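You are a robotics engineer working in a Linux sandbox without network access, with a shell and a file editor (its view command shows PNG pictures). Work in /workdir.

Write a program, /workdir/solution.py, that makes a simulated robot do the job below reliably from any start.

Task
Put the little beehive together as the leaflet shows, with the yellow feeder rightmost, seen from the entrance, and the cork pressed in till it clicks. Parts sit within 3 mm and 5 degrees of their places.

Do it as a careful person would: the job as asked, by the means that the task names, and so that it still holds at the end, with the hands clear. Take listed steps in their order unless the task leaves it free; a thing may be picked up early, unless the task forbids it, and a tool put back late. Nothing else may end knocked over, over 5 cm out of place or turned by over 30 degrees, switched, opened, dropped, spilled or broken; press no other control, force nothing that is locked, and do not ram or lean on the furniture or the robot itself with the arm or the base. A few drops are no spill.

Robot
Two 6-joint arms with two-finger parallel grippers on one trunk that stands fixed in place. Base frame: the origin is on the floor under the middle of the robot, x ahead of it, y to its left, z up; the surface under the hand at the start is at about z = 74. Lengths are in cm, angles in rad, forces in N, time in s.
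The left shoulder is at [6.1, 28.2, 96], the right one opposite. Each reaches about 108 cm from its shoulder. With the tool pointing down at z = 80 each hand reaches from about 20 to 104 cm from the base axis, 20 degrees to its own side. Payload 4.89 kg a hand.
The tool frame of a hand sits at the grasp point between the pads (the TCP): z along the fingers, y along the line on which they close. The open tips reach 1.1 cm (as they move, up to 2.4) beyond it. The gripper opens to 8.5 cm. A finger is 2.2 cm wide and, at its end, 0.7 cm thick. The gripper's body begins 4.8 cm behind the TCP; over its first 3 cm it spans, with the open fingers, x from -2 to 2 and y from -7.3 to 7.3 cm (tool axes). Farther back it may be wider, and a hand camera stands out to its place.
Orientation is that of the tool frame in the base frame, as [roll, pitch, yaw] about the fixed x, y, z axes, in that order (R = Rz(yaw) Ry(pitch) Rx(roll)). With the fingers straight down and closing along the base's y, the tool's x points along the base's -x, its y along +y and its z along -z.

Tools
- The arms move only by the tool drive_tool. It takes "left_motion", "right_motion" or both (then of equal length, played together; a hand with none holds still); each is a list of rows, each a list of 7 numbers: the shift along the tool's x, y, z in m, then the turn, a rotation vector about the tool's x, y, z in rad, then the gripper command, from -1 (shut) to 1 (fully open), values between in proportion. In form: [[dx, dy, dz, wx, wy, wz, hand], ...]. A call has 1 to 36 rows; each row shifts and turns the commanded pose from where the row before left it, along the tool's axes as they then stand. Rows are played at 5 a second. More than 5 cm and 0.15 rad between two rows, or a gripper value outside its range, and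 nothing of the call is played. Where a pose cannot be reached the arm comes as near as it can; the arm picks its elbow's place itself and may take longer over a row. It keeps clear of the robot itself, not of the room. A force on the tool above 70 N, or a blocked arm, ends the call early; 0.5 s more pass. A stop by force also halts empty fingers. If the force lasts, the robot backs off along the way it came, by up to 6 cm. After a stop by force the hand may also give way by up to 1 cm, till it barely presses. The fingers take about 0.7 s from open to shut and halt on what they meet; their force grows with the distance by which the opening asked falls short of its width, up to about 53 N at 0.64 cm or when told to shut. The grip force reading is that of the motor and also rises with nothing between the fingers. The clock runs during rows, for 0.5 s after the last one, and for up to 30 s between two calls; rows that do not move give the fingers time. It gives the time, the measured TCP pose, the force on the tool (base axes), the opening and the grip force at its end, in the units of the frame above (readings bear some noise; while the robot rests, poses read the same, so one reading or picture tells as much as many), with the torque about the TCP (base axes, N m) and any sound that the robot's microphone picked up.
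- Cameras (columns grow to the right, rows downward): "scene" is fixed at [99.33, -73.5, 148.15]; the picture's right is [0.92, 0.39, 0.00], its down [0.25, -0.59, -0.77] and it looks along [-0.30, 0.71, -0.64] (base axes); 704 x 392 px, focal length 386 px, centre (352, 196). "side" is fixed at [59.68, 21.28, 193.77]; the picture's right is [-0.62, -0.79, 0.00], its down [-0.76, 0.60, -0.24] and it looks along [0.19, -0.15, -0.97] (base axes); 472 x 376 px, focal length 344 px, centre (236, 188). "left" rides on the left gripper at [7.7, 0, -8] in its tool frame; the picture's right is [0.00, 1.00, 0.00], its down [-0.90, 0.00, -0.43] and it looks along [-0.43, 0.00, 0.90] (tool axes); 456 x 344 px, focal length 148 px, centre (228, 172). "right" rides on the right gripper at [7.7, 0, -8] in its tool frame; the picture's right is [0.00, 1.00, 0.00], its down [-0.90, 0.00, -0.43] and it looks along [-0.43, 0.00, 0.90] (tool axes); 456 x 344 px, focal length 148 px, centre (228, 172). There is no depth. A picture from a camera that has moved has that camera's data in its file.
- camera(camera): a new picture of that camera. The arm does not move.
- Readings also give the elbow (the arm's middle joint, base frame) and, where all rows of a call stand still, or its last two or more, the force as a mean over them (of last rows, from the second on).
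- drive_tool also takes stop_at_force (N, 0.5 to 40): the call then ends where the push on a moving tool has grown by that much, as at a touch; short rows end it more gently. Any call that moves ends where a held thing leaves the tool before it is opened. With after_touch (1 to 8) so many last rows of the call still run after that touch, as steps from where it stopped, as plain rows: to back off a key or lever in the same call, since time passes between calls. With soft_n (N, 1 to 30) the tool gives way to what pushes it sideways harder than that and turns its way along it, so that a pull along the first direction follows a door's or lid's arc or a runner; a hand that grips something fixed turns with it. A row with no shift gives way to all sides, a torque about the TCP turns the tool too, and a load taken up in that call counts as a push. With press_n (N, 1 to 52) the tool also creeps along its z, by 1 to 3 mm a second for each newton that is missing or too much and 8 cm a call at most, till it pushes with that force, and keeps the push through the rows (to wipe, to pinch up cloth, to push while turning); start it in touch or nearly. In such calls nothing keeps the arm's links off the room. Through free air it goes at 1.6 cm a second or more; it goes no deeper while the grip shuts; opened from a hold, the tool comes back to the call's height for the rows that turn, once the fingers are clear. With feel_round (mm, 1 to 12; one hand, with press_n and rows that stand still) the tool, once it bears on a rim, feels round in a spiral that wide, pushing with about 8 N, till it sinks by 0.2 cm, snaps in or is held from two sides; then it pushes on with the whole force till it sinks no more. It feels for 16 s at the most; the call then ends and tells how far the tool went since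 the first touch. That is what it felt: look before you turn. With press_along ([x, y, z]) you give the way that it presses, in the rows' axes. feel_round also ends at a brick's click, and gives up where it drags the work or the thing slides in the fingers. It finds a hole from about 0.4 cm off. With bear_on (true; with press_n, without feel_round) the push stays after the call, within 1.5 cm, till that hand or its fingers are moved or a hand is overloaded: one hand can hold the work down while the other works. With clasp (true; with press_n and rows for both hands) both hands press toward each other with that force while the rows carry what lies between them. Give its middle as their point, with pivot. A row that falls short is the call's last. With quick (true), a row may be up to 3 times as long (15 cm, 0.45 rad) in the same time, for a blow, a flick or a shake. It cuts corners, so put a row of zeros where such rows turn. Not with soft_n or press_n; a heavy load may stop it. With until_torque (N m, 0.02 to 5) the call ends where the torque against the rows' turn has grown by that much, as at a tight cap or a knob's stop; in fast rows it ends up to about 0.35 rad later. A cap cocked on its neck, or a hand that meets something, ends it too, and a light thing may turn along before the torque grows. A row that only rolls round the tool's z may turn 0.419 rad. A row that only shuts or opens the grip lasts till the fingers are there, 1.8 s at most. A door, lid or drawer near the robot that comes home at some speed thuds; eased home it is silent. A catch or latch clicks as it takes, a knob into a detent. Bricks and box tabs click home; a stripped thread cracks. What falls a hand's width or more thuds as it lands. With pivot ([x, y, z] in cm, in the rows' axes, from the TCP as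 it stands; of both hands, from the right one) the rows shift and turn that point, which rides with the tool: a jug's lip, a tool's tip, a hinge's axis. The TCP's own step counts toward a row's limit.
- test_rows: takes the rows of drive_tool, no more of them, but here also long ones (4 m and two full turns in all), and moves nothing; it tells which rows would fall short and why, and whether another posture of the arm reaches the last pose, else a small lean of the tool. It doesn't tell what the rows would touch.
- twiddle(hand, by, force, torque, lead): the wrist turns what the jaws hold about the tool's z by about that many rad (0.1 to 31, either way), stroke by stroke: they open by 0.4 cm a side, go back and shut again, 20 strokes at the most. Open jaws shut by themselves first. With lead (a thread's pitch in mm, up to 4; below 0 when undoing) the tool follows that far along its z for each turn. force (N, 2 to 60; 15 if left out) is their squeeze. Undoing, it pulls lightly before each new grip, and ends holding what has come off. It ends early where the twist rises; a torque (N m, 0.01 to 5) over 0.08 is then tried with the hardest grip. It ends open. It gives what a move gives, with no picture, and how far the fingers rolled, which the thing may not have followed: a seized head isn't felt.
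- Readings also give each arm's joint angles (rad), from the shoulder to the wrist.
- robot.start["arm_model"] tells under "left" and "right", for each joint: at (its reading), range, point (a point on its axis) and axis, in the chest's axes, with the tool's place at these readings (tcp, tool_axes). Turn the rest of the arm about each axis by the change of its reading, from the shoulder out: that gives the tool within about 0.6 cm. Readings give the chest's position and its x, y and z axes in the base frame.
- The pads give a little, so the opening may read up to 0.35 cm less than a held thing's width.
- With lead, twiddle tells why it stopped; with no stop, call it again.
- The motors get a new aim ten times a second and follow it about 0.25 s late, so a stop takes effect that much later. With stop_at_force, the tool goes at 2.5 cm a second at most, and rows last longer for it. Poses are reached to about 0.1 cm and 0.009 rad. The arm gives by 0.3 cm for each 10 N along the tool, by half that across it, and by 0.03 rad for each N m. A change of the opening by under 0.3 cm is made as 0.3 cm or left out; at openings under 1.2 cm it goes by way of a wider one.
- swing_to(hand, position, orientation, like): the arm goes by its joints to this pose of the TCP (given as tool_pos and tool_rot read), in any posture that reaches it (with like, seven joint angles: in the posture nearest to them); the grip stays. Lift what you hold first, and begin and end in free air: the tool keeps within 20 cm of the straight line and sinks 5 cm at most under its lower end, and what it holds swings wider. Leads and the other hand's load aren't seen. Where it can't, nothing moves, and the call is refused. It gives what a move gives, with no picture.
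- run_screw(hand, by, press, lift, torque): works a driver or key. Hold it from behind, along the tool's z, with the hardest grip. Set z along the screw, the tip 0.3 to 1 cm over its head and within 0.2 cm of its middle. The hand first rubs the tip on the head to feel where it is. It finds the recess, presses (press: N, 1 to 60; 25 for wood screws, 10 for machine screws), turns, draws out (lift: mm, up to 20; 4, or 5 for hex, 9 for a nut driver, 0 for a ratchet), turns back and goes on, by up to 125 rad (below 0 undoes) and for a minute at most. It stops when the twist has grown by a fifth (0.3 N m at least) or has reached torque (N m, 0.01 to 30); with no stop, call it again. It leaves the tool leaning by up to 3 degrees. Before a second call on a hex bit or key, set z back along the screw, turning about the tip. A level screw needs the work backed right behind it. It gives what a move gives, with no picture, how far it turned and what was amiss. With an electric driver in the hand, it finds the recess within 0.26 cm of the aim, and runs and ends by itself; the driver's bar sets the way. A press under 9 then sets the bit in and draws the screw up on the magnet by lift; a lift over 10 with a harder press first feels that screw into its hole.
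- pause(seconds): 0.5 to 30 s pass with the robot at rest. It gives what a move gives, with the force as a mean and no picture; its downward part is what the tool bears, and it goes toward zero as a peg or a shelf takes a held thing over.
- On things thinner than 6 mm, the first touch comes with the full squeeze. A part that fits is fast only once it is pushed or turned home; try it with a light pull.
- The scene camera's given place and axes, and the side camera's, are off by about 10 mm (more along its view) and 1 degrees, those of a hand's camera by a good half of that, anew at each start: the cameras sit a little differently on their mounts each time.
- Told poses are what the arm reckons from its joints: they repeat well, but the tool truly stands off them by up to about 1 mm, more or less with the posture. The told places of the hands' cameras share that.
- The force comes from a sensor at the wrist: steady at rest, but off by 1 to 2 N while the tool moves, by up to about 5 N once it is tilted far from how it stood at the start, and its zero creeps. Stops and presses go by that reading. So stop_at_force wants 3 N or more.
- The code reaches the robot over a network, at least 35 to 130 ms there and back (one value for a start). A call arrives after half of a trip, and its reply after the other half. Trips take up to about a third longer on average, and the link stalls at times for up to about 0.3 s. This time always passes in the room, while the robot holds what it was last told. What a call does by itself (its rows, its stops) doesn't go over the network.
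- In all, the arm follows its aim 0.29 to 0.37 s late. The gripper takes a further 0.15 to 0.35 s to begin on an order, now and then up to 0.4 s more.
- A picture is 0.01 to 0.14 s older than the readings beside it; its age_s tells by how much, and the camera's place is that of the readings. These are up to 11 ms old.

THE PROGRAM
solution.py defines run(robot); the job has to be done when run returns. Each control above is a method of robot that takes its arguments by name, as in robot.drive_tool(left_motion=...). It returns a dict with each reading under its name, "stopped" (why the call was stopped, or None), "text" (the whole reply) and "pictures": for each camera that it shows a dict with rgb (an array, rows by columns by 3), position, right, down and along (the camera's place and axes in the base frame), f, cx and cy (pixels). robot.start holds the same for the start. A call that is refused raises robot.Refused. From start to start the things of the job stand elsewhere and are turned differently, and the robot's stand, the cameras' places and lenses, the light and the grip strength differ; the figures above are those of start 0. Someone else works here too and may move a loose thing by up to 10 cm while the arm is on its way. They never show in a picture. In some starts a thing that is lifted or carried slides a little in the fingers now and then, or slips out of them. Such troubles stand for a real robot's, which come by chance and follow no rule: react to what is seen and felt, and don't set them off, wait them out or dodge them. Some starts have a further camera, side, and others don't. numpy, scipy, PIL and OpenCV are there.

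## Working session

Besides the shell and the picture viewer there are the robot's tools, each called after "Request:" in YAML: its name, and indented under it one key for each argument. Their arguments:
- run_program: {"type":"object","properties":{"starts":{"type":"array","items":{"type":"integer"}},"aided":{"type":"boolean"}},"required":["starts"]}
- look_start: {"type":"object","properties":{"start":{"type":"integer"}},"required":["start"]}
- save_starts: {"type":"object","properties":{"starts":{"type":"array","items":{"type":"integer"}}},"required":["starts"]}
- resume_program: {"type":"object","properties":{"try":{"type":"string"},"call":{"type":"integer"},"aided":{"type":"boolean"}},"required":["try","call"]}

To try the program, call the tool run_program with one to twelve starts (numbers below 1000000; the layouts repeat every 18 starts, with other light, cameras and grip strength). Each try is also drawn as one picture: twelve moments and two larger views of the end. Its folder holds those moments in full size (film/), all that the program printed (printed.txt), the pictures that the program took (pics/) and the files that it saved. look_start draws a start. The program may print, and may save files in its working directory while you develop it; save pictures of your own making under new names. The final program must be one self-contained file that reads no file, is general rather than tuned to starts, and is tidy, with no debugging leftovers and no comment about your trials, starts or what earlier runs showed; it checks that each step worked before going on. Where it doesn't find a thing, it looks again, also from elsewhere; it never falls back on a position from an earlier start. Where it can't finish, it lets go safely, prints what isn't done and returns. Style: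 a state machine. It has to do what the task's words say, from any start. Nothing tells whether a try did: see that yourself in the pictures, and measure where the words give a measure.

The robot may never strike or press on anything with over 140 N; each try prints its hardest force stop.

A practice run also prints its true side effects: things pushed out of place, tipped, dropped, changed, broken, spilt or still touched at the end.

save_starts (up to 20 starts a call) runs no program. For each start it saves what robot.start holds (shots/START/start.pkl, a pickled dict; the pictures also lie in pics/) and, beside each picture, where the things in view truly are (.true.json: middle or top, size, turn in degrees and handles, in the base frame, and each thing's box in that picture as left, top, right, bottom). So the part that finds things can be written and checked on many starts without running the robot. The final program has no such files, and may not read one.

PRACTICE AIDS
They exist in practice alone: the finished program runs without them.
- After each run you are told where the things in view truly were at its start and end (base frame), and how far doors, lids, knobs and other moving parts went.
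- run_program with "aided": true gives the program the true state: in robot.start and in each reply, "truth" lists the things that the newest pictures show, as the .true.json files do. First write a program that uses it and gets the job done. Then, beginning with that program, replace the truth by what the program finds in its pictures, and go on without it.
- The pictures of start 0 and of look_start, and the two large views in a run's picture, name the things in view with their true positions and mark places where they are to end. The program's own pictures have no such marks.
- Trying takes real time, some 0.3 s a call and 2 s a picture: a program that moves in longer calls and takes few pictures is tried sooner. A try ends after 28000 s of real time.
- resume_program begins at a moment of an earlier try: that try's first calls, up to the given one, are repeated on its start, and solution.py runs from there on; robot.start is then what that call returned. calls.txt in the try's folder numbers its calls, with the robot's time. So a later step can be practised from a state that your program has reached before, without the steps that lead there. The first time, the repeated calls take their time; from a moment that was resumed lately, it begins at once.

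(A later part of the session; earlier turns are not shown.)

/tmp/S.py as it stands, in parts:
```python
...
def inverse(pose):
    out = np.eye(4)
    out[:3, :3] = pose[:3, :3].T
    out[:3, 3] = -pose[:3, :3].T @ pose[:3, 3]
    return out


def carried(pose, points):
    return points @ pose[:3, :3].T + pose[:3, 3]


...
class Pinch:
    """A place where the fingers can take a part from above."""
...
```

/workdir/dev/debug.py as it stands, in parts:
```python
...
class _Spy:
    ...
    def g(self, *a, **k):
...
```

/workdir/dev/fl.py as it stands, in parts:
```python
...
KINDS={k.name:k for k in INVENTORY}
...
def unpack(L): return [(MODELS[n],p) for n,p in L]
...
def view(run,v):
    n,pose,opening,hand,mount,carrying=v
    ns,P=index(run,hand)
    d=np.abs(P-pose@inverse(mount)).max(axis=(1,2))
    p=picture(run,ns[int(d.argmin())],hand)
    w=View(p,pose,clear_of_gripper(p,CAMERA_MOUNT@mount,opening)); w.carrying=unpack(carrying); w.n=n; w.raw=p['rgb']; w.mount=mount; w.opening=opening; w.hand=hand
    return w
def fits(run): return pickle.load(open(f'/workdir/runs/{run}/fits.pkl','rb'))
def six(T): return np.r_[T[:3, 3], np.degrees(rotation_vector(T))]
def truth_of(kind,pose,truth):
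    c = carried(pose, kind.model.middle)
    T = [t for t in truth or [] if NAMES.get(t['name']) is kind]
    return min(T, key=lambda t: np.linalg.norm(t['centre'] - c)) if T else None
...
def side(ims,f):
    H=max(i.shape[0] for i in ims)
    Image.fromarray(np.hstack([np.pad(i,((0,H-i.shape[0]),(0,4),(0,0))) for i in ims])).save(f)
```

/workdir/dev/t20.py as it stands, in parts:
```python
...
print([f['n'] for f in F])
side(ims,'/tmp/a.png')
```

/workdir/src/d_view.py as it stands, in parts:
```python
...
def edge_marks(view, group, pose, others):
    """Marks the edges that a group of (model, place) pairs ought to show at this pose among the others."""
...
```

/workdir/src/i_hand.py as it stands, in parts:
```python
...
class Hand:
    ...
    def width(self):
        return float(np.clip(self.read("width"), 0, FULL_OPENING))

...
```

```bash
cd /workdir && cat > tr.sh <<'EOF'
#!/bin/bash
# tr.sh run from to [all]: part of a trace by call number
awk -v a=$2 -v b=$3 '{ if (match($0, /#[0-9]+/)) n=substr($0,RSTART+1,RLENGTH-1)+0; if (n>=a && n<=b) print }' runs/$1/trace.txt | { [ "$4" = fit ] && cat || grep -v 'fit #'; } | { [ -n "$4" ] && cat || grep -v '^    #'; } | sed -e 's/  */ /g' -e "s/{'stop_at_force': \([0-9.]*\)}/sf\1/" -e 's/stopped in row [0-9]* ([a-z]* hand)://' -e 's/Pinch(\(.*\), heading=\(....\)[0-9]*, width.*drawback=[0-9.]*)/\1 h\2/' | cut -c1-170
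EOF
chmod +x tr.sh; grep -E 'CHECKED' runs/010_start28/trace.txt | cut -c1-150; ./tr.sh 010_start28 385 432 all
```

```text
  CHECKED entrance block m 0.71 aside 0.10 proud 0.59 BAD err [0.09 0.05 0.36] yaw -0.0 tilt 5.5/0
  CHECKED entrance block m 0.72 aside 0.01 proud 0.17 OK err [0.03 0.12 0.11] yaw 0.0 tilt 0.2/0
  CHECKED deep box m 0.73 aside 0.03 proud 0.08 OK err [-0.02  0.09  0.17] yaw -0.8 tilt 0.0/0
  CHECKED deep frame m 0.61 aside 0.16 proud -0.01 OK err [-0.04  0.09  0.15] yaw -1.0 tilt 0.1/0
  CHECKED deep frame m 0.86 aside 0.03 proud -0.02 OK err [0.04 0.12 0.19] yaw 0.1 tilt 0.1/0
  CHECKED deep frame m 0.55 aside 0.15 proud 0.10 OK err [0.05 0.03 0.21] yaw 0.1 tilt 0.1/0
  CHECKED feeder m 0.87 aside 0.16 proud 0.12 OK err [0.04 0.1  0.23] yaw 0.2 tilt 0.1/0
  CHECKED queen excluder m 0.69 aside 0.07 proud 0.01 OK err [-0.01  0.05  0.09] yaw 0.1 tilt 0.0/0
  CHECKED shallow box m 0.67 aside 0.10 proud -0.01 OK err [ 0.02 -0.05  0.01] yaw 0.4 tilt 0.0/0
  CHECKED shallow frame m 0.67 aside 0.10 proud 0.04 OK err [ 0.    0.01 -0.01] yaw 0.3 tilt 0.0/0
  CHECKED shallow frame m 0.70 aside 0.17 proud 0.07 OK err [ 0.1   0.02 -0.01] yaw 0.3 tilt 0.0/0
  CHECKED shallow frame m 0.79 aside 0.07 proud 0.03 OK err [0.11 0.02 0.01] yaw 0.3 tilt 0.1/0
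  CHECKED shallow frame m 0.77 aside 0.18 proud 0.18 OK err [ 0.05 -0.01  0.03] yaw -0.8 tilt 0.2/0
  CHECKED inner cover m 0.68 aside 0.05 proud 0.01 OK err [0.01 0.01 0.1 ] yaw -0.5 tilt 0.0/0
 #385 t603 l rows 9 sf5.0 [81.09, 8.74, 102.43] w 1.2 F [-0.6, 0.0, 1.1] T [0.13, -0.15, 0.02]  TOUCH
 lower -0.5 [0. 0.] -> 0.06
 hold [ 0.18 -0.01 -0.06 -0.26 -0.52 0.05] err [-0.03 0.04 0.13] yaw -0.4 tilt 0.2/0
 hive [ 80.48 0.55 74.1 0.01 -0.01 -92.06] err [-0.03 0.15 0.15] yaw -0.1 tilt 0.0/0
 misfit aside 0.10 proud 0.06
 #387 t605 l rows 2 [81.09, 8.75, 102.43] w 3.0 F [-0.3, 0.1, 0.0] T [0.02, -0.05, 0.02]
 #388 t607 l rows 8 sf8 [81.06, 8.75, 105.45] w 3.0 F [-0.5, 0.0, -0.1] T [0.02, -0.07, -0.01]
CHECK #388 real 503
 #390 t609 l rows 2 [81.07, 8.74, 106.09] w 3.0 F [-0.4, 0.3, -0.3] T [-0.01, -0.07, 0.0]
 #391 t610 l rows 3 [81.09, 14.81, 107.49] w 3.0 F [-0.7, -0.4, 0.1] T [0.08, -0.11, 0.01]
 hive [ 80.5 0.5 74.1 -0.04 -0. -92.52] err [0.01 0.11 0.15] yaw -0.5 tilt 0.0/0
 misfit aside 0.05 proud 0.01
 CHECKED inner cover m 0.68 aside 0.05 proud 0.01 OK err [0.01 0.01 0.1 ] yaw -0.5 tilt 0.0/0
CHOOSE #392 real 506
== cork at [102.11 -4.44 73.83 0.01 -0.03 -0.76] right lean 40 cant 0 Pinch(x=0, y=0, bottom=1.1, heading=np.float64(2.356194490192345), width=3.0, openings=(5.0, 4.0), d
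APPROACH #392 real 506
 #393 t614 l rows 13 [56.11, 46.2, 107.93] w 3.0 F [-0.2, -0.7, -0.2] T [0.13, -0.04, 0.02]
 #394 t619 r rows 23 [101.03, -5.52, 80.61] w 2.16 F [1.2, -1.4, 0.4] T [0.12, 0.12, 0.17]
 #395 t621 r rows 2 [101.02, -5.53, 80.5] w 4.96 F [0.9, -1.4, 0.8] T [0.09, 0.11, 0.17]
 locate cork True err [-0.24 -0.3 -0.11] yaw -71.5 tilt 0.2/0
GRASP #396 real 511
 #397 t622 r rows 2 [100.69, -5.81, 80.56] w 4.96 F [0.9, -1.5, 0.1] T [0.16, 0.08, 0.16]
 #398 t625 r rows 8 sf4 [100.63, -5.73, 77.52] w 4.96 F [1.2, -1.7, 0.4] T [0.14, 0.13, 0.21]
 locate cork True err [ 0.09 0.04 -0.11] yaw -71.6 tilt 0.1/0
 #400 t626 r rows 3 sf4 [101.02, -5.4, 77.57] w 4.96 F [1.1, -1.4, 0.1] T [0.14, 0.1, 0.17]
 #401 t628 r rows 2 [101.03, -5.4, 77.6] w 3.0 F [0.9, -1.6, 0.5] T [0.16, 0.07, 0.16]
 #402 t630 r rows 6 sf14 [101.02, -5.43, 79.63] w 3.0 F [1.4, -1.6, -0.8] T [0.22, 0.06, 0.19]
 hold [ 0.02 0.01 -0.02 -0.01 0.22 -0.01] err [ 0.19 0.03 -0.06] yaw -71.3 tilt 0.4/0
CARRY #403 real 515
 #404 t634 r rows 16 [76.55, 4.76, 107.38] w 3.0 F [1.3, -2.1, 0.1] T [0.21, 0.13, 0.25]
 hold [ 0.02 0.06 -0.02 -0.11 0.32 0.04] err [ 0.11 0.12 -0.02] yaw -71.5 tilt 0.3/0
 hive [ 80.57 0.41 73.9 -0.03 0.06 -92.23] err [ 0.1 -0.1 -0.1] yaw -0.2 tilt 0.1/0
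 #406 t636 r rows 3 [79.57, -0.63, 107.16] w 3.0 F [1.3, -1.1, -0.1] T [0.14, 0.12, 0.16]
SEAT #406 real 519
 hold [ 0.03 0.04 -0.01 -0.06 0.43 -0.01] err [ 0.13 0.02 -0.05] yaw -71.5 tilt 0.5/1
 hive [ 80.53 0.44 73.92 -0. 0.04 -92.17] err [ 0.04 -0.07 -0.08] yaw -0.2 tilt 0.0/0
 #408 t637 r rows 2 sf5.0 [79.45, -0.69, 107.16] w 3.0 F [1.0, -1.0, -0.5] T [0.15, 0.06, 0.13]
 #409 t640 r rows 10 sf5.0 [79.48, -0.6, 103.23] w 3.0 F [1.4, -2.1, 1.2] T [0.2, 0.09, 0.2]
 #410 t641 r rows 9 sf5.0 [79.44, -0.62, 103.15] w 3.0 F [1.5, -2.0, 0.6] T [0.19, 0.12, 0.21]  TOUCH
 lower -0.5 [0. 0.] -> 0.94
 hold [ 0.39 0.03 0.09 -0.57 -6.48 0.17] err [ 0.09 0.12 -0.15] yaw -71.8 tilt 7.3/4
 hive [ 80.48 0.44 73.95 -0.05 0.09 -91.92] err [ 0.01 -0.07 -0.05] yaw 0.1 tilt 0.1/0
 misfit aside 0.12 proud 0.99
 #412 t643 r rows 4 sf14 [79.48, -0.58, 104.02] w 3.0 F [1.4, -1.9, -1.7] T [0.24, 0.1, 0.22]
 hold [ 0.39 0.03 0.08 -0.56 -6.49 0.16] err [ 0.2 0.05 -0.19] yaw -71.9 tilt 6.9/4
 TROUBLE Trouble("the hive isn't seen where it stood")
RECOVER #413 real 530
 #414 t646 r rows 9 sf14 [79.54, -0.55, 107.47] w 3.0 F [1.3, -1.6, -1.5] T [0.19, 0.11, 0.18]
CARRY #414 real 532
 #415 t648 r rows 7 [75.08, 15.11, 103.36] w 3.0 F [1.2, -1.7, -0.1] T [0.21, 0.13, 0.16]
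SET_DOWN #415 real 533
 hold [ 0.38 0.03 0.08 -0.57 -6.58 0.16] err [ 0.16 0.13 -0.21] yaw -72.1 tilt 0.3/3
 #417 t649 r rows 2 sf5.0 [75.16, 15.0, 103.36] w 3.0 F [0.8, -1.5, -0.1] T [0.19, 0.07, 0.12] heard: thud
 #418 t653 r rows 35 sf5.0 [75.09, 15.09, 96.45] w 3.0 F [0.9, -1.1, 0.0] T [0.2, 0.11, 0.17]  TOUCH
 lower -0.5 -> 18.53
 #419 t655 r rows 2 [75.07, 15.14, 96.48] w 5.0 F [0.0, 1.0, 0.6] T [0.07, 0.01, 0.14] heard: thud
 #420 t658 r rows 8 sf8 [75.07, 15.01, 99.49] w 5.0 F [0.9, -1.9, -0.5] T [0.27, 0.06, 0.15]
 locate cork False err [-1.93 1.31 18.08] yaw -59.1 tilt 0.3/90
SEARCH #421 real 543
 #422 t659 r rows 3 [75.01, 15.12, 103.16] w 5.0 F [1.0, -1.8, -0.6] T [0.23, 0.07, 0.17]
 #423 t664 r rows 20 [55.91, -46.3, 107.91] w 5.0 F [-0.1, 0.3, 0.1] T [-0.04, -0.01, -0.02]
 #424 t667 l rows 11 [65.93, 15.97, 96.02] w 3.0 F [-0.9, 0.4, 0.9] T [0.0, -0.11, 0.04]
 #425 t669 l rows 2 [65.94, 15.99, 96.03] w 8.52 F [-0.5, 0.4, 1.3] T [-0.01, -0.05, 0.03]
 #427 t671 l rows 5 [71.98, 28.04, 95.99] w 8.52 F [-1.0, 0.2, 1.1] T [0.02, -0.11, 0.05]
 #429 t674 l rows 9 [72.04, 4.0, 104.81] w 8.52 F [-0.5, 0.9, 1.6] T [-0.07, -0.03, 0.03]
CHOOSE #430 real 553
== cork at [78.21 14.63 74.1 0.06 0.13 0.59] left lean 10 cant 0 Pinch(x=0, y=0, bottom=1.1, heading=np.float64(0.39269908169872414), width=3.0, openings=(5.0, 4.0), draw
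APPROACH #430 real 553
 #431 t677 l rows 13 [78.08, 15.02, 94.51] w 8.52 F [-0.1, 1.2, 0.9] T [-0.12, -0.02, 0.02]
 #432 t679 l rows 2 [78.08, 15.02, 94.51] w 5.04 F [-0.2, 0.8, 0.7] T [-0.06, -0.04, 0.02]
```

View /workdir/runs/010_start28/film.png

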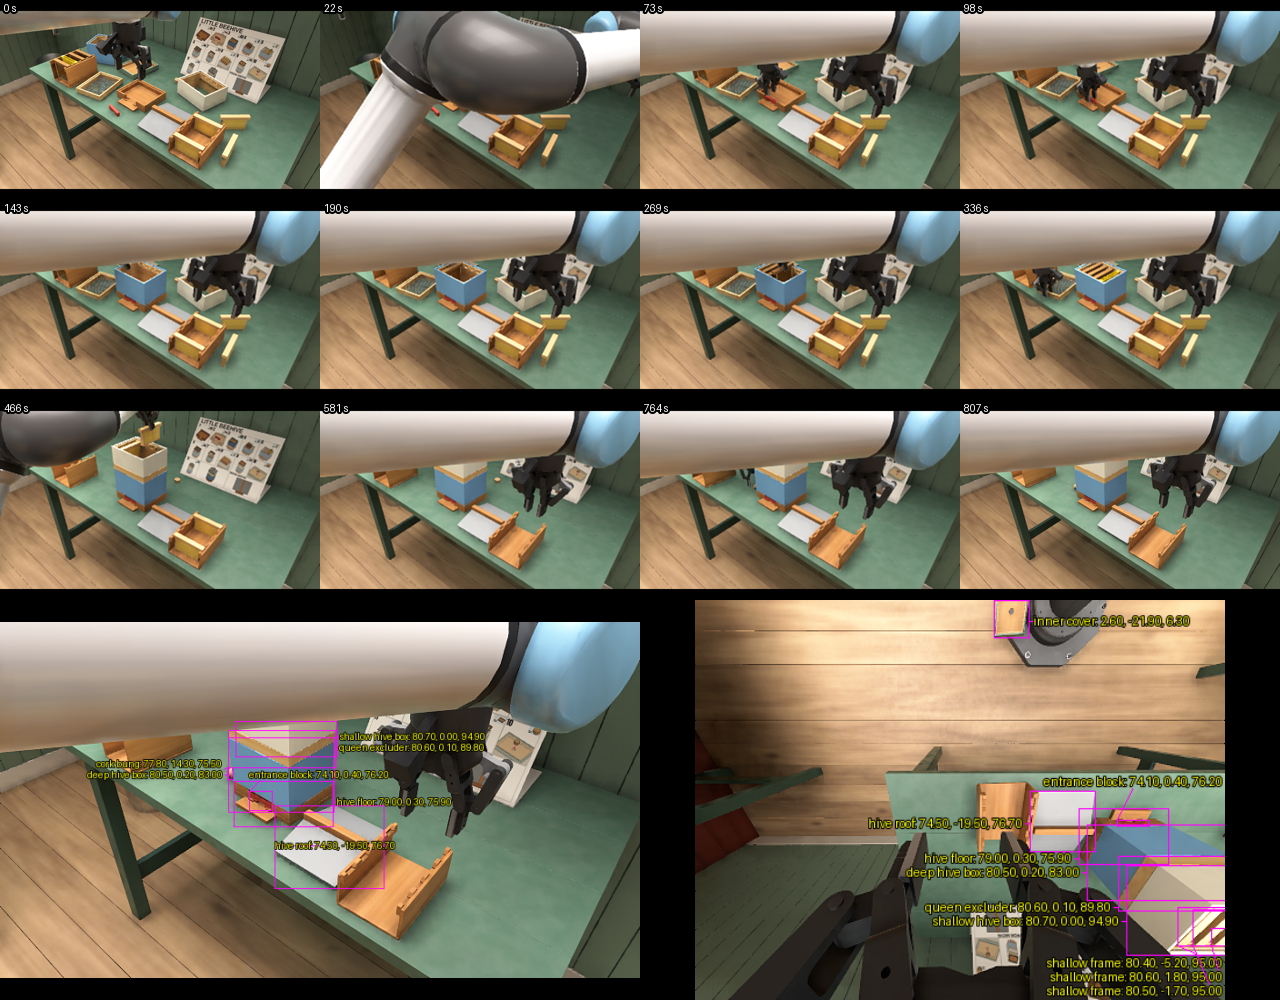

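```bash
cd /workdir && cat > dev/sv.py <<'EOF'
"""sv.py run n[,n..] [scale] [box]: show views with the fitted models"""
from fl import *
run=sys.argv[1]; ns=[int(x) for x in sys.argv[2].split(',')]; sc=int(sys.argv[3]) if len(sys.argv)>3 else 2
box=[int(x) for x in sys.argv[4].split(',')] if len(sys.argv)>4 else [60,20,400,344]
F=fits(run); ims=[]
for n in ns:
    fs=[f for f in F if f['n']==n]
    best={}
    for f in fs:
        k=tuple(g[0] for g in f['group'])
        if k not in best or f['match']>best[k]['match']+0.1: best[k]=f
    im=None
    for f,col in zip(best.values(),[(255,0,255),(0,255,255),(255,255,0)]):
        v=view(run,f['views'][-1])
        if im is None: im=cv2.resize(v.raw,None,fx=sc,fy=sc,interpolation=cv2.INTER_CUBIC)
        print(n,[g[0] for g in f['group']],round(float(f['match']),2))
        if not os.environ.get('RAW'):
          for p in edge_marks(v,unpack(f['group']),f['pose'],unpack(f['others'])).pixels:
            q=((p+0.5)*sc-0.5); cv2.circle(im,(int(q[0]*16),int(q[1]*16)),12,col,-1,cv2.LINE_AA,4)
    ims.append(im[box[1]*sc:box[3]*sc,box[0]*sc:box[2]*sc])
side(ims,'/tmp/a.png')
EOF
export OMP_NUM_THREADS=1 OPENBLAS_NUM_THREADS=1; cd dev && python sv.py 010_start28 407,411,413 4 165,130,290,260
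```

```text
407 ['cork'] 0.69
407 ['inner cover', 'shallow box', 'shallow frame', 'shallow frame', 'shallow frame', 'shallow frame'] 0.71
411 ['cork'] 0.75
411 ['inner cover', 'shallow box', 'shallow frame', 'shallow frame', 'shallow frame', 'shallow frame'] 0.6
413 ['cork'] 0.7
413 ['inner cover', 'shallow box', 'shallow frame', 'shallow frame', 'shallow frame', 'shallow frame'] 0.27
```

View /tmp/a.png

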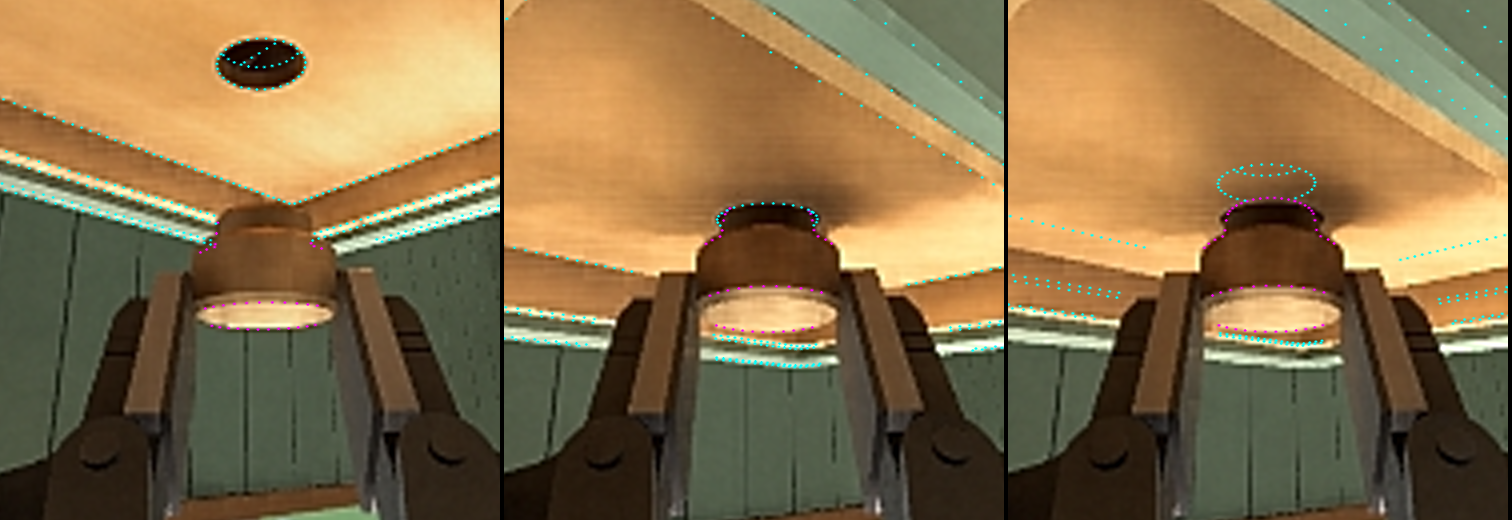

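```bash
cd /workdir && grep -E 'CHECKED' runs/010_start20/trace.txt | cut -c1-150; ./tr.sh 010_start20 42 75 all;  ./tr.sh 010_start20 186 215 all
```

```text
  CHECKED entrance block m 0.78 aside 0.06 proud 0.27 OK err [ 0.07 -0.02  0.08] yaw 0.0 tilt 0.1/0
  CHECKED deep box m 0.79 aside 0.05 proud 0.07 OK err [ 0.11 -0.    0.11] yaw -0.3 tilt 0.0/0
  CHECKED deep frame m 0.90 aside 0.08 proud -0.02 OK err [ 0.03 -0.08  0.14] yaw 0.0 tilt 0.0/0
  CHECKED deep frame m 0.63 aside 0.05 proud 0.05 OK err [ 0.12 -0.13  0.04] yaw 0.4 tilt 0.4/2
  CHECKED deep frame m 0.76 aside 0.23 proud -0.03 OK err [ 0.06 -0.03  0.18] yaw 0.2 tilt 0.4/2
  CHECKED feeder m 0.74 aside 0.19 proud -0.20 OK err [ 0.27 -0.03  0.3 ] yaw 0.1 tilt 0.5/2
  CHECKED queen excluder m 0.78 aside 0.10 proud 0.00 OK err [-0.01 -0.07  0.38] yaw 0.5 tilt 0.0/2
  CHECKED shallow box m 0.62 aside 0.65 proud 0.51 BAD err [0.02 0.02 0.05] yaw 0.0 tilt 0.3/0
  CHECKED shallow box m 0.63 aside 0.28 proud 0.25 OK err [ 0.08 -0.31  0.21] yaw 0.2 tilt 0.0/2
 #42 t74 l rows 2 [85.45, 4.91, 82.31] w 2.96 F [0.3, 0.0, -0.6] T [-0.01, 0.05, -0.01]
 #43 t76 l rows 3 [85.45, 10.92, 83.44] w 2.96 F [0.0, -0.1, 0.1] T [0.01, 0.0, 0.0]
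 hive [79.11 5.55 74.1 -0.09 -0.04 84. ] err [ 0.1 -0.01 0.1 ] yaw 0.0 tilt 0.1/0
 misfit aside 0.06 proud 0.27
 CHECKED entrance block m 0.78 aside 0.06 proud 0.27 OK err [ 0.07 -0.02 0.08] yaw 0.0 tilt 0.1/0
CHOOSE #44 real 85
== deep box at [101.15 48.96 74.12 0.11 0.15 102.75] left lean 20 cant 0 Pinch(x=8.2, y=0, bottom=8.7, heading=0, width=1.2, openings=(3.0, 2.0), drawback=0.0) open 3.0/3
APPROACH #44 real 85
 #45 t80 l rows 15 [98.56, 56.8, 90.54] w 2.96 F [0.2, 0.8, -0.2] T [-0.11, 0.02, -0.06]
 locate deep box True err [ 0.02 -0.01 0.12] yaw -0.2 tilt 0.1/0
GRASP #46 real 88
 #47 t81 l rows 2 [98.45, 56.74, 90.52] w 2.96 F [0.1, 0.3, 0.1] T [-0.05, 0.04, -0.03]
 #48 t85 l rows 13 sf4 [98.45, 56.74, 85.57] w 2.96 F [-0.3, 0.6, -0.2] T [-0.09, -0.04, -0.05]
 locate deep box True err [0.02 0.01 0.13] yaw -0.2 tilt 0.1/0
 #50 t86 l rows 2 [98.44, 56.74, 85.58] w 1.18 F [-0.7, 0.7, 0.1] T [-0.14, -0.16, -0.13]
 #51 t88 l rows 6 sf14 [98.54, 56.77, 87.39] w 1.18 F [-0.4, 0.4, -3.2] T [0.16, 0.02, -0.04]
 hold [-0.03 0.01 -0.03 -0.3 0.08 0.13] err [0.06 0.04 0.12] yaw -0.4 tilt 0.7/1
CARRY #52 real 96
 #53 t94 l rows 21 [79.08, -4.23, 93.05] w 1.18 F [-0.9, 0.7, -2.7] T [0.14, -0.06, -0.04]
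 hold [-0.09 0.04 0.04 -0.09 -0.18 0.24] err [ 0.09 -0.07 0.08] yaw -0.1 tilt 0.5/0
 hive [79.11 5.56 74.07 0.01 -0.01 84.03] err [0.11 0. 0.07] yaw 0.0 tilt 0.0/0
 #55 t96 l rows 7 [79.02, 13.78, 91.28] w 1.18 F [-0.7, 0.3, -2.4] T [0.2, -0.04, -0.03]
SEAT #55 real 106
 hold [-0.09 0. 0.08 -0.12 -0.02 0.15] err [ 0.09 -0.08 0.13] yaw -0.1 tilt 0.1/0
 hive [79.11 5.51 74.06 0.01 0.01 83.93] err [ 0.1 -0.05 0.06] yaw -0.1 tilt 0.0/0
 #57 t97 l rows 2 sf5.0 [79.04, 13.79, 91.28] w 1.18 F [-0.5, 0.1, -2.7] T [0.22, -0.04, -0.03]
 #58 t99 l rows 5 sf5.0 [79.02, 13.75, 89.75] w 1.18 F [-1.3, 0.5, -2.3] T [0.17, -0.12, -0.03]
 #59 t101 l rows 9 sf5.0 [79.03, 13.72, 88.79] w 1.18 F [-1.0, 0.6, -1.1] T [0.14, -0.07, -0.03]  TOUCH
 lower -0.5 [0. 0.] -> 0.04
 hold [-0.06 0. 0.06 -0.17 -0.1 0.16] err [ 0.07 -0.04 0.06] yaw -0.1 tilt 0.1/0
 hive [79.08 5.51 74.08 -0. -0. 84.01] err [ 0.07 -0.05 0.08] yaw 0.0 tilt 0.0/0
 misfit aside 0.05 proud 0.04
 #61 t103 l rows 2 [79.05, 13.72, 88.8] w 3.03 F [-1.1, 0.5, 0.6] T [-0.08, -0.1, -0.04]
 #62 t105 l rows 8 sf8 [79.04, 13.72, 91.72] w 3.03 F [-0.5, 0.4, -0.3] T [-0.06, -0.05, -0.05]
CHECK #62 real 116
 #64 t107 l rows 2 [79.05, 13.71, 93.56] w 3.03 F [-0.6, 0.6, -0.1] T [-0.1, -0.07, -0.06]
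 #65 t108 l rows 3 [82.04, 8.48, 93.72] w 3.03 F [-0.9, 0.4, 0.0] T [-0.07, -0.1, -0.04]
 hive [79.12 5.5 74.06 -0.01 0.01 83.7 ] err [ 0.11 -0.07 0.06] yaw -0.3 tilt 0.0/0
 misfit aside 0.05 proud 0.07
 CHECKED deep box m 0.79 aside 0.05 proud 0.07 OK err [ 0.11 -0. 0.11] yaw -0.3 tilt 0.0/0
CHOOSE #66 real 119
== deep frame at [ 78.82 40.77 75.71 -0.65 -0.4 160.06] left lean 10 cant 0 Pinch(x=0, y=0, bottom=8.8, heading=0, width=1.8, openings=(3.4, 2.8, 2.2), drawback=0.5) open
APPROACH #66 real 120
 #67 t112 l rows 12 [78.51, 40.36, 90.08] w 3.03 F [0.7, 0.0, -0.5] T [0.01, 0.09, 0.0]
 #68 t114 l rows 2 [78.52, 40.36, 90.1] w 2.74 F [0.8, -0.1, -0.2] T [0.0, 0.11, -0.01]
 locate deep frame True err [0.12 0.03 0.04] yaw 0.1 tilt 0.3/0
GRASP #69 real 124
 #70 t116 l rows 2 [78.65, 40.46, 90.1] w 2.74 F [0.2, 0.0, -0.2] T [-0.01, 0.02, 0.01]
 #71 t118 l rows 8 sf4 [78.64, 40.35, 86.98] w 2.74 F [0.1, -0.6, -0.1] T [0.08, 0.0, 0.0]
 locate deep frame True err [ 0.09 -0. 0.02] yaw -0.1 tilt 0.3/0
 #73 t120 l rows 2 [78.64, 40.36, 87.0] w 1.81 F [-0.3, -0.3, 0.2] T [0.04, 0.0, 0.01]
 #74 t126 l rows 28 sf14 [78.64, 40.37, 98.8] w 1.81 F [0.2, 0.0, -1.1] T [0.01, 0.02, -0.01]
 hold [-0. -0.05 -0.04 0.69 -0.31 -0.06] err [0.24 0.08 0.02] yaw -0.1 tilt 0.9/0
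CARRY #75 real 134
 hive [79.6 4.96 74.45 -0.33 0.35 85.2 ] err [ 0.11 -0.07 0.2 ] yaw 0.2 tilt 0.4/2
 misfit aside 0.23 proud -0.03
 CHECKED deep frame m 0.76 aside 0.23 proud -0.03 OK err [ 0.06 -0.03 0.18] yaw 0.2 tilt 0.4/2
CHOOSE #186 real 277
== feeder at [ 74.7 42.15 75.72 -0.25 0.33 159.97] left lean 0 cant 0 Pinch(x=0, y=0, bottom=8.8, heading=0, width=1.8, openings=(3.4, 2.8, 2.2), drawback=0.5) open 3.4/2
APPROACH #186 real 278
 #187 t278 l rows 11 [74.66, 42.15, 90.1] w 2.15 F [-0.2, -0.5, 0.4] T [0.04, -0.01, 0.0]
 #188 t280 l rows 2 [74.67, 42.13, 90.11] w 3.37 F [0.3, -0.2, 0.3] T [0.0, 0.06, 0.0]
 locate feeder True err [ 0.27 0. -0.05] yaw 0.0 tilt 1.8/0
GRASP #189 real 280
 #190 t281 l rows 2 [74.69, 42.18, 90.19] w 3.37 F [-0.6, -0.2, 0.1] T [0.01, -0.06, -0.01]
 #191 t283 l rows 9 sf4 [74.67, 42.21, 86.84] w 3.37 F [-0.1, -0.3, 0.7] T [0.0, 0.01, 0.0]
 locate feeder True err [0.32 0.07 0.03] yaw -0.1 tilt 1.8/0
 #193 t285 l rows 2 [74.66, 42.19, 86.76] w 1.81 F [0.3, -0.1, 0.1] T [-0.04, 0.05, 0.01]
 #194 t288 l rows 28 sf14 [74.7, 42.19, 92.75] w 0.0 F [-0.2, -0.6, 0.1] T [0.04, -0.02, 0.0]  the held thing left the tool; the commanded pose is now the measured one
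 TROUBLE Trouble('the feeder left the fingers')
RECOVER #194 real 286
 #195 t290 l rows 2 [74.7, 42.19, 92.75] w 3.4 F [-0.3, -0.4, 0.0] T [0.03, -0.03, 0.0]
SEARCH #195 real 286
 #196 t293 l rows 11 [65.07, 42.34, 95.96] w 3.4 F [-0.8, 0.2, 0.1] T [-0.05, -0.08, -0.02]
 #197 t295 l rows 2 [65.08, 42.33, 95.96] w 8.51 F [-0.5, 0.4, 0.1] T [-0.08, -0.05, -0.02]
 #199 t297 l rows 5 [71.0, 54.25, 95.97] w 8.51 F [-0.7, 0.0, 0.2] T [-0.04, -0.07, -0.01]
 #201 t299 l rows 8 [71.03, 30.31, 96.05] w 8.51 F [-0.5, 0.8, -0.2] T [-0.14, -0.04, -0.03]
CHOOSE #202 real 294
== feeder at [ 75.22 42.05 75.56 -2.45 0.76 159.67] left lean 0 cant 0 Pinch(x=0, y=0, bottom=8.8, heading=0, width=1.8, openings=(3.4, 2.8, 2.2), drawback=0.5) open 3.4/
APPROACH #202 real 294
 #203 t304 l rows 11 [74.85, 42.2, 89.85] w 8.51 F [-0.4, -0.2, 0.0] T [0.0, -0.06, 0.0]
 #204 t306 l rows 2 [74.86, 42.18, 89.76] w 3.44 F [-0.4, -0.3, 0.2] T [0.01, -0.04, 0.0]
 locate feeder True err [ 0.32 0.16 -0.09] yaw 0.1 tilt 2.8/0
GRASP #205 real 297
 #206 t307 l rows 2 [74.86, 42.15, 89.86] w 3.44 F [-0.5, -0.4, 0.3] T [0.03, -0.06, 0.0]
 #207 t309 l rows 8 sf4 [74.69, 42.18, 86.74] w 3.44 F [-0.2, 0.2, 0.1] T [-0.08, -0.01, 0.0]
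 locate feeder True err [ 0.3 0.14 -0.05] yaw -0.1 tilt 1.7/0
 #209 t311 l rows 2 [74.7, 42.18, 86.75] w 1.81 F [-0.5, 0.0, 0.5] T [-0.06, -0.07, 0.0]
 #210 t317 l rows 28 sf14 [74.77, 42.13, 98.63] w 1.81 F [-0.7, -0.5, -0.9] T [0.04, -0.09, -0.02]
 hold [-0.09 -0.11 -0.09 -0.15 1.62 -0.07] err [ 0.26 0.03 -0.04] yaw -0.2 tilt 1.5/0
CARRY #211 real 306
 #212 t321 l rows 12 [83.07, 15.73, 102.47] w 1.81 F [-0.3, -0.2, 0.0] T [-0.01, -0.03, 0.0]
 hold [-0.11 0.03 0.12 1.13 1.96 0.2 ] err [ 0.13 -0.15 0.18] yaw 0.0 tilt 1.9/1
 hive [79.61 5.18 74.58 -0.06 0.16 85.09] err [0.12 0.1 0.33] yaw 0.1 tilt 0.2/2
 #214 t322 l rows 2 [83.07, 15.71, 102.91] w 1.81 F [-0.3, 0.1, -1.2] T [-0.05, -0.04, 0.0]
 #215 t324 l rows 3 [79.97, 10.41, 102.84] w 1.81 F [-0.3, 0.2, -0.6] T [-0.05, -0.03, -0.01]
SEAT #215 real 311
```

```bash
cd /workdir && ./tr.sh 010_start20 76 135 all | cut -c1-135
```

```text
 #76 t129 l rows 12 [84.09, 10.75, 102.21] w 1.81 F [-0.6, 0.1, -0.6] T [-0.02, -0.07, -0.02]
 hold [-0.03 0.01 -0.02 0.05 -0.41 0.02] err [ 0.16 -0.08 0.01] yaw -0.5 tilt 1.1/1
 hive [79.09 5.46 74.09 0.02 0.02 83.78] err [ 0.09 -0.04 0.14] yaw -0.2 tilt 0.0/0
 #78 t131 l rows 5 [78.02, 0.31, 102.33] w 1.81 F [0.0, 0.2, -0.5] T [-0.04, 0.02, -0.02]
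SEAT #78 real 140
 hold [-0.09 0.03 -0.04 0.53 -0.14 0.07] err [ 0.15 -0.08 0.06] yaw -0.4 tilt 0.9/1
 hive [79.11 5.48 74.06 0.01 0.02 83.83] err [ 0.12 -0.02 0.11] yaw -0.2 tilt 0.0/0
 #80 t133 l rows 2 sf5.0 [78.11, 0.29, 102.38] w 1.81 F [-0.2, 0.0, -0.4] T [-0.01, -0.02, -0.01]
 #81 t138 l rows 24 sf5.0 [77.93, 0.31, 92.55] w 1.81 F [-0.1, 0.5, 0.4] T [-0.08, 0.01, -0.02]
 lower 2.8 -> 2.87
 hold [-0.06 0.03 -0.02 0.91 -0.37 -0.04] err [ 0.16 -0.18 -0.04] yaw -0.3 tilt 0.7/1
 hive [79.12 5.45 74.08 0.04 0.03 83.87] err [ 0.13 -0.05 0.13] yaw -0.1 tilt 0.0/0
 #83 t140 l rows 2 sf5.0 [78.03, 0.29, 92.54] w 1.81 F [-0.1, 0.2, 0.1] T [-0.04, 0.01, -0.02]
 #84 t142 l rows 6 sf5.0 [78.09, 0.26, 90.69] w 1.81 F [-0.4, -0.1, -0.2] T [0.0, -0.04, -0.01]
 #85 t144 l rows 9 sf5.0 [78.12, 0.27, 89.66] w 1.81 F [-0.3, 0.3, 0.5] T [-0.02, -0.06, -0.02]  TOUCH
 lower -0.5 [0. 0.] -> -0.06
 hold [-0.06 0.02 -0.02 0.87 -0.26 -0.08] err [ 0.16 -0.16 -0.03] yaw 0.2 tilt 0.5/1
 hive [79.12 5.45 74.09 -0.1 -0.05 83.77] err [ 0.1 -0.04 0.14] yaw -0.2 tilt 0.1/0
 misfit aside 0.13 proud -0.04
 #87 t146 l rows 2 [78.12, 0.28, 89.66] w 2.15 F [-0.1, 1.8, 0.5] T [-0.07, -0.01, -0.03]
 #88 t148 l rows 8 sf8 [78.19, 0.22, 92.66] w 2.15 F [-0.5, 0.1, -0.1] T [-0.05, -0.07, -0.02]
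CHECK #88 real 156
 #90 t149 l rows 2 [78.19, 0.32, 93.59] w 2.15 F [-0.8, 0.3, -0.1] T [-0.04, -0.11, -0.02]
 #91 t151 l rows 3 [84.16, 0.16, 94.65] w 2.15 F [-0.6, -0.1, 0.2] T [-0.01, -0.07, 0.0]
 hive [79.09 5.44 74.09 -0.04 -0.03 84.01] err [ 0.08 -0.06 0.14] yaw 0.0 tilt 0.0/0
 misfit aside 0.08 proud -0.02
 CHECKED deep frame m 0.90 aside 0.08 proud -0.02 OK err [ 0.03 -0.08 0.14] yaw 0.0 tilt 0.0/0
CHOOSE #92 real 158
== deep frame at [ 82.9 39.21 75.71 -1.04 0.07 160.1 ] left lean 0 cant 0 Pinch(x=0, y=0, bottom=8.3, heading=0, width=1.8, openings=(3
APPROACH #92 real 159
 #93 t155 l rows 13 [82.73, 39.3, 90.01] w 2.15 F [0.0, -0.3, 0.2] T [0.04, 0.01, 0.01]
 #94 t156 l rows 2 [82.82, 39.25, 89.99] w 3.37 F [0.2, -0.4, 0.6] T [0.05, 0.04, 0.0]
 locate deep frame True err [ 0.12 0. -0.01] yaw -0.0 tilt 0.0/0
GRASP #95 real 162
 #96 t158 l rows 2 [82.77, 39.29, 90.04] w 3.37 F [-0.4, -0.4, 0.4] T [0.04, -0.06, -0.02]
 #97 t160 l rows 10 sf4 [82.86, 39.3, 86.29] w 3.37 F [-0.5, -0.3, 0.4] T [0.03, -0.05, 0.01]
 locate deep frame True err [ 0.16 0.09 -0.04] yaw -0.0 tilt 0.8/0
 #99 t162 l rows 2 [82.85, 39.29, 86.28] w 1.81 F [-0.1, -0.4, 0.5] T [0.03, 0.01, 0.01]
 #100 t168 l rows 28 sf14 [82.82, 39.3, 98.2] w 1.81 F [-0.1, 0.1, -0.2] T [-0.03, -0.01, 0.0]
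 hold [-0.02 -0.04 -0.09 0.21 -1.2 -0.14] err [0.14 0.09 0.02] yaw -0.2 tilt 1.1/0
CARRY #101 real 171
 #102 t172 l rows 12 [81.91, 8.9, 101.55] w 1.81 F [-0.4, -0.3, 0.0] T [0.02, -0.05, 0.0]
 hold [-0.06 0.03 -0.09 -0.41 -1.09 -0.22] err [ 0.29 -0. -0.03] yaw 0.4 tilt 0.7/1
 hive [79.09 5.4 74.09 -0. 0.02 83.95] err [ 0.09 -0.09 0.14] yaw -0.0 tilt 0.0/0
 #104 t174 l rows 3 [78.83, 3.69, 101.61] w 1.81 F [0.0, -0.2, 0.1] T [0.03, 0.01, 0.01]
SEAT #104 real 175
 hold [-0.07 0.06 -0.02 -0.66 -0.97 -0.2 ] err [ 0.2 -0.02 -0.04] yaw -0.1 tilt 0.4/1
 hive [79.08 5.45 74.06 0.01 0.01 84.03] err [ 0.08 -0.05 0.11] yaw 0.0 tilt 0.0/0
 #106 t175 l rows 2 sf5.0 [78.84, 3.7, 101.58] w 1.81 F [0.5, -0.4, -0.2] T [0.05, 0.08, 0.01]
 #107 t180 l rows 23 sf5.0 [78.84, 3.55, 91.94] w 1.81 F [0.0, -0.1, 0.7] T [0.01, 0.0, 0.02]
 lower 2.8 -> 2.88
 hold [ 0.28 0.04 -0.53 -0.36 1.02 -0.14] err [-0.34 0.01 0.4 ] yaw -0.1 tilt 2.2/1
 hive [79.11 5.44 74.1 -0.01 -0.02 84.06] err [ 0.11 -0.06 0.15] yaw 0.1 tilt 0.0/0
 #109 t182 l rows 2 sf5.0 [79.17, 3.65, 91.9] w 1.81 F [-1.3, -0.3, 0.3] T [0.01, 0.1, -0.01]
 #110 t184 l rows 7 sf5.0 [79.21, 3.63, 90.2] w 1.81 F [-0.3, -0.1, 1.3] T [0.0, 0.01, 0.02]  TOUCH
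 lower -0.5 [0. 0.] -> 1.60
 hold [ 0.35 0.13 -1.4 0.44 8.29 0.75] err [-1.17 0.14 1.37] yaw -1.0 tilt 7.1/1
 hive [79.23 5.44 74.08 -0. -0. 83.99] err [ 0.13 -0.06 0.13] yaw -0.0 tilt 0.0/0
 misfit aside 0.93 proud 3.22
 #112 t185 l rows 4 sf14 [79.18, 3.63, 91.05] w 1.81 F [-0.3, -0.1, -0.3] T [0.0, -0.04, 0.0]
 hold [ 0.32 0.13 -1.37 0.13 8.02 0.71] err [-1.06 0.17 1.29] yaw -1.0 tilt 6.9/1
 hive [79.23 5.45 74.09 0. -0.01 83.97] err [ 0.13 -0.05 0.14] yaw -0.0 tilt 0.0/0
 #114 t187 l rows 2 sf5.0 [79.36, 3.58, 91.03] w 1.81 F [-4.3, 0.2, -0.9] T [-0.08, 0.22, 0.04]
 #115 t188 l rows 6 sf5.0 [79.37, 3.55, 90.94] w 1.81 F [-2.1, -0.3, -0.7] T [0.02, 0.17, 0.01]  TOUCH
 lower -0.5 [0. 0.14] -> 3.14
 hold [-0.03 0. -0.05 -0.46 -0.37 -0.03] err [ 0.21 0.02 -0.02] yaw 0.0 tilt 8.0/8
 hive [79.86 5.21 74.4 -0.11 0.08 84.82] err [ 0.06 -0.07 0.05] yaw -0.2 tilt 0.1/1
 misfit aside 0.51 proud 2.39
 #117 t190 l rows 4 sf14 [79.4, 3.58, 91.88] w 1.81 F [-1.7, 0.8, -1.2] T [-0.06, 0.12, 0.02]
 hold [-0.06 0.02 -0.05 -0.42 -0.29 -0.17] err [ 0.19 -0.06 -0.07] yaw -0.3 tilt 8.2/8
 hive [80.02 5.13 74.53 -0.13 0.04 86.26] err [ 0.01 -0.06 0.08] yaw 0.3 tilt 0.1/1
 #119 t191 l rows 3 sf5.0 [79.58, 3.43, 91.86] w 1.81 F [0.2, -0.2, 0.1] T [0.0, 0.05, 0.01]
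 #120 t193 l rows 5 sf5.0 [79.57, 3.41, 90.64] w 1.81 F [0.8, -0.4, 2.9] T [0.04, 0.12, 0.0]
 #121 t194 l rows 10 sf5.0 [79.58, 3.42, 90.61] w 1.81 F [1.3, 0.2, 2.2] T [-0.06, 0.11, 0.01]  TOUCH
 lower -0.5 [0. 0.28] -> 1.11
 hold [-0.03 -0.01 -0.07 -0.23 -0.6 -0.04] err [ 0.2 -0.05 0.01] yaw 0.3 tilt 0.6/1
 hive [79.93 5.16 74.39 -0.17 -0.08 86.93] err [ 0.1 -0.03 0.04] yaw -0.1 tilt 0.2/2
 misfit aside 0.22 proud 1.30
 #123 t196 l rows 4 sf14 [79.54, 3.42, 91.51] w 1.81 F [-0.2, -0.2, -0.7] T [0.0, -0.02, 0.0]
 hold [-0.03 0. -0.14 -0.29 -0.06 -0.07] err [ 0.15 -0.03 0.08] yaw 0.3 tilt 0.6/1
 hive [79.93 5.18 74.38 -0.14 -0.06 86.94] err [ 0.11 -0.01 0.03] yaw -0.1 tilt 0.1/2
 #125 t198 l rows 2 sf5.0 [79.4, 3.39, 91.51] w 1.81 F [1.5, -1.1, 0.0] T [0.04, -0.04, 0.01]
 #126 t199 l rows 4 sf5.0 [79.34, 3.53, 90.65] w 1.81 F [0.9, -0.3, 0.8] T [0.04, -0.02, 0.0]  TOUCH
 lower -0.5 [0. 0.42] -> 1.39
 hold [-0.02 0.01 -0.14 -0.38 -0.11 -0.18] err [ 0.15 -0.05 0.02] yaw -0.1 tilt 0.1/1
 hive [79.73 5.1 74.35 -0.07 0.05 86.24] err [ 0.12 -0.09 0.1 ] yaw 0.2 tilt 0.1/2
 misfit aside 0.31 proud 1.43
 #128 t201 l rows 4 sf14 [79.36, 3.51, 91.56] w 1.81 F [0.2, -0.1, -0.5] T [0.0, 0.03, 0.01]
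 hold [ 0.01 0.01 -0.16 -0.41 0.14 -0.18] err [ 0.11 -0.06 0.05] yaw -0.1 tilt 0.4/1
 hive [79.73 5.13 74.32 -0.02 0.07 86.15] err [ 0.13 -0.06 0.07] yaw 0.2 tilt 0.1/2
 #130 t202 l rows 2 sf5.0 [79.44, 3.39, 91.52] w 1.81 F [-0.3, -0.2, -0.3] T [-0.01, -0.02, -0.01]
 #131 t204 l rows 4 sf5.0 [79.51, 3.37, 90.62] w 1.81 F [0.8, -0.3, 0.5] T [0.05, -0.03, 0.0]  TOUCH
 lower -0.5 [0. 0.14] -> 1.43
 hold [-0.03 0. -0.12 -0.3 0.12 -0.2 ] err [ 0.14 -0.04 0.07] yaw -0.1 tilt 0.1/1
 hive [79.73 5.08 74.32 -0.05 0.06 86.18] err [ 0.13 -0.11 0.07] yaw 0.2 tilt 0.1/2
 misfit aside 0.08 proud 1.40
 #133 t206 l rows 4 sf14 [79.48, 3.36, 91.55] w 1.81 F [-0.3, -0.3, -0.4] T [0.02, -0.02, 0.0]
 hold [ 0.15 -0.04 0.08 -0.16 -2.96 -0.54] err [ 0.23 -0.12 -0.19] yaw 0.3 tilt 3.0/1
 hive [79.73 5.12 74.31 -0.04 0.07 86.16] err [ 0.13 -0.07 0.06] yaw 0.2 tilt 0.1/2
 #135 t207 l rows 2 sf5.0 [79.5, 3.61, 91.57] w 1.81 F [2.1, -0.7, 0.2] T [-0.01, -0.05, 0.02]
```

```bash
cd /workdir && cat > dev/t22.py <<'EOF'
from fl import *
for run in sys.argv[1:]:
    F=fits(run); last=None; first=None
    for a,b in zip(F,F[1:]):
        if a['reaches']==(3,2) and a['leeway'][1]==0.05 and a['leeway'][5]==0.008:
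            kind=KINDS[a['group'][0][0]]; tool=a['guess']; hold=a['group'][0][1]
            t=truth_of(kind,tool@hold,a['truth'])
            if t is None: continue
            c=carried(inverse(tool),np.array(t['centre']))
            if last is None or last[0]!=kind or a['n']-last[1]>6: first=c; last=(kind,a['n'],c)
            jump=b['match']>a['match']+0.1
            step=c-last[2]
            if jump or np.abs(step).max()>0.22:
                print(run[-4:],a['n'],kind.name[:9],'true step',step,'tilt',t['tilt'],'| m',f"{a['match']:.2f} {b['match']:.2f}",'JUMP' if jump else '',six(inverse(tool)@b['pose'])[[0,2,4]])
            last=(kind,a['n'],c)
EOF
export OMP_NUM_THREADS=1 OPENBLAS_NUM_THREADS=1; cd dev && python t22.py 010_start20 010_start28 | head -70
```

```text
rt20 108 deep fram true step [ 0.   -0.02 -0.07] tilt 1 | m 0.66 0.78 JUMP [ 0.36 -0.51  1.99]
rt20 111 deep fram true step [ 0.   -0.04  0.06] tilt 1 | m 0.66 0.83 JUMP [ 0.13 -0.84  7.27]
rt20 116 deep fram true step [ 0.04 -0.05  0.02] tilt 8 | m 0.58 0.76 JUMP [-0.55  1.26 -8.39]
rt20 134 deep fram true step [-0.04  0.02 -0.07] tilt 1 | m 0.59 0.87 JUMP [ 0.17  0.21 -3.08]
rt20 159 deep fram true step [-0.   -0.05  0.62] tilt 1 | m 0.67 0.76  [0.19 0.09 2.91]
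rt20 176 deep fram true step [ 0.12  0.02 -0.  ] tilt 3 | m 0.69 0.83 JUMP [ 0.03  0.28 -3.92]
rt20 213 feeder true step [ 0.05 -0.09  0.44] tilt 1 | m 0.63 0.69  [-0.05  0.36  0.35]
rt20 248 queen exc true step [ 0.01 -0.03 -0.18] tilt 2 | m 0.49 0.64 JUMP [-0.04 -0.01 -0.19]
rt20 316 queen exc true step [-0.01  0.03 -0.05] tilt 1 | m 0.47 0.63 JUMP [-0.03 -0.02 -0.15]
rt20 429 shallow b true step [0.06 0.   0.62] tilt 0 | m 0.40 0.57 JUMP [0.01 0.57 0.18]
rt20 581 shallow f true step [ 0.04  0.1  -0.03] tilt 3 | m 0.71 0.82 JUMP [ 0.05 -0.14 -4.58]
rt20 583 shallow f true step [ 0.06 -0.03  0.01] tilt 4 | m 0.71 0.84 JUMP [-0.03  0.24  4.57]
rt20 594 shallow f true step [ 0.07 -0.04 -0.04] tilt 4 | m 0.77 0.88 JUMP [0.03 0.18 3.89]
rt20 696 shallow f true step [-0.09  0.02  0.02] tilt 2 | m 0.74 0.89 JUMP [-0.01  0.23  3.98]
rt28 53 entrance  true step [0. 0. 0.] tilt 1 | m 0.58 0.92 JUMP [-0.21  0.54 -4.59]
rt28 110 deep fram true step [0. 0. 0.] tilt 0 | m 0.38 0.75 JUMP [-0.86  0.02 -0.73]
rt28 411 cork true step [-0.04 -0.08  0.04] tilt 4 | m 0.59 0.75 JUMP [ 0.36  0.1  -6.92]
```

```bash
cd /workdir && export OMP_NUM_THREADS=1 OPENBLAS_NUM_THREADS=1; cd dev && python sv.py 010_start20 105,108,157,159 3 168,60,288,344; grep -n 'fit #15[5-9]' ../runs/010_start20/trace.txt | cut -c1-120
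```

```text
105 ['deep frame'] 0.68
105 ['deep box', 'deep frame'] 0.83
108 ['deep frame'] 0.78
108 ['deep box', 'deep frame'] 0.82
380:      fit #156 n1 match 0.61 3 moved [-0.03 -0.01  0.03 -0.08 -0.1  -0.15]
381:      fit #156 n1 match 0.70 14 moved [-0.12 -0.    0.41 -0.26 -2.88 -0.04]
383:      fit #156 n1 match 0.78 3 moved [-0.01 -0.03 -0.08  0.02  0.02  0.28]
384:      fit #156 n1 match 0.79 14 moved [-0.02 -0.04 -0.13  0.02  0.03  0.3 ]
389:      fit #159 n1 match 0.67 3 moved [ 0.2  -0.04  0.05  0.34  1.43 -0.21]
390:      fit #159 n1 match 0.76 14 moved [ 0.19 -0.01  0.09  0.59  2.91  0.36]
392:      fit #159 n1 match 0.77 3 moved [-0.09  0.    0.01 -0.01  0.07  0.03]
393:      fit #159 n1 match 0.77 14 moved [-0.09  0.    0.01 -0.02  0.06  0.04]Traceback (most recent call last):
  File "/workdir/dev/sv.py", line 20, in <module>
    ims.append(im[box[1]*sc:box[3]*sc,box[0]*sc:box[2]*sc])
               ~~^^^^^^^^^^^^^^^^^^^^^^^^^^^^^^^^^^^^^^^^^
TypeError: 'NoneType' object is not subscriptable
```

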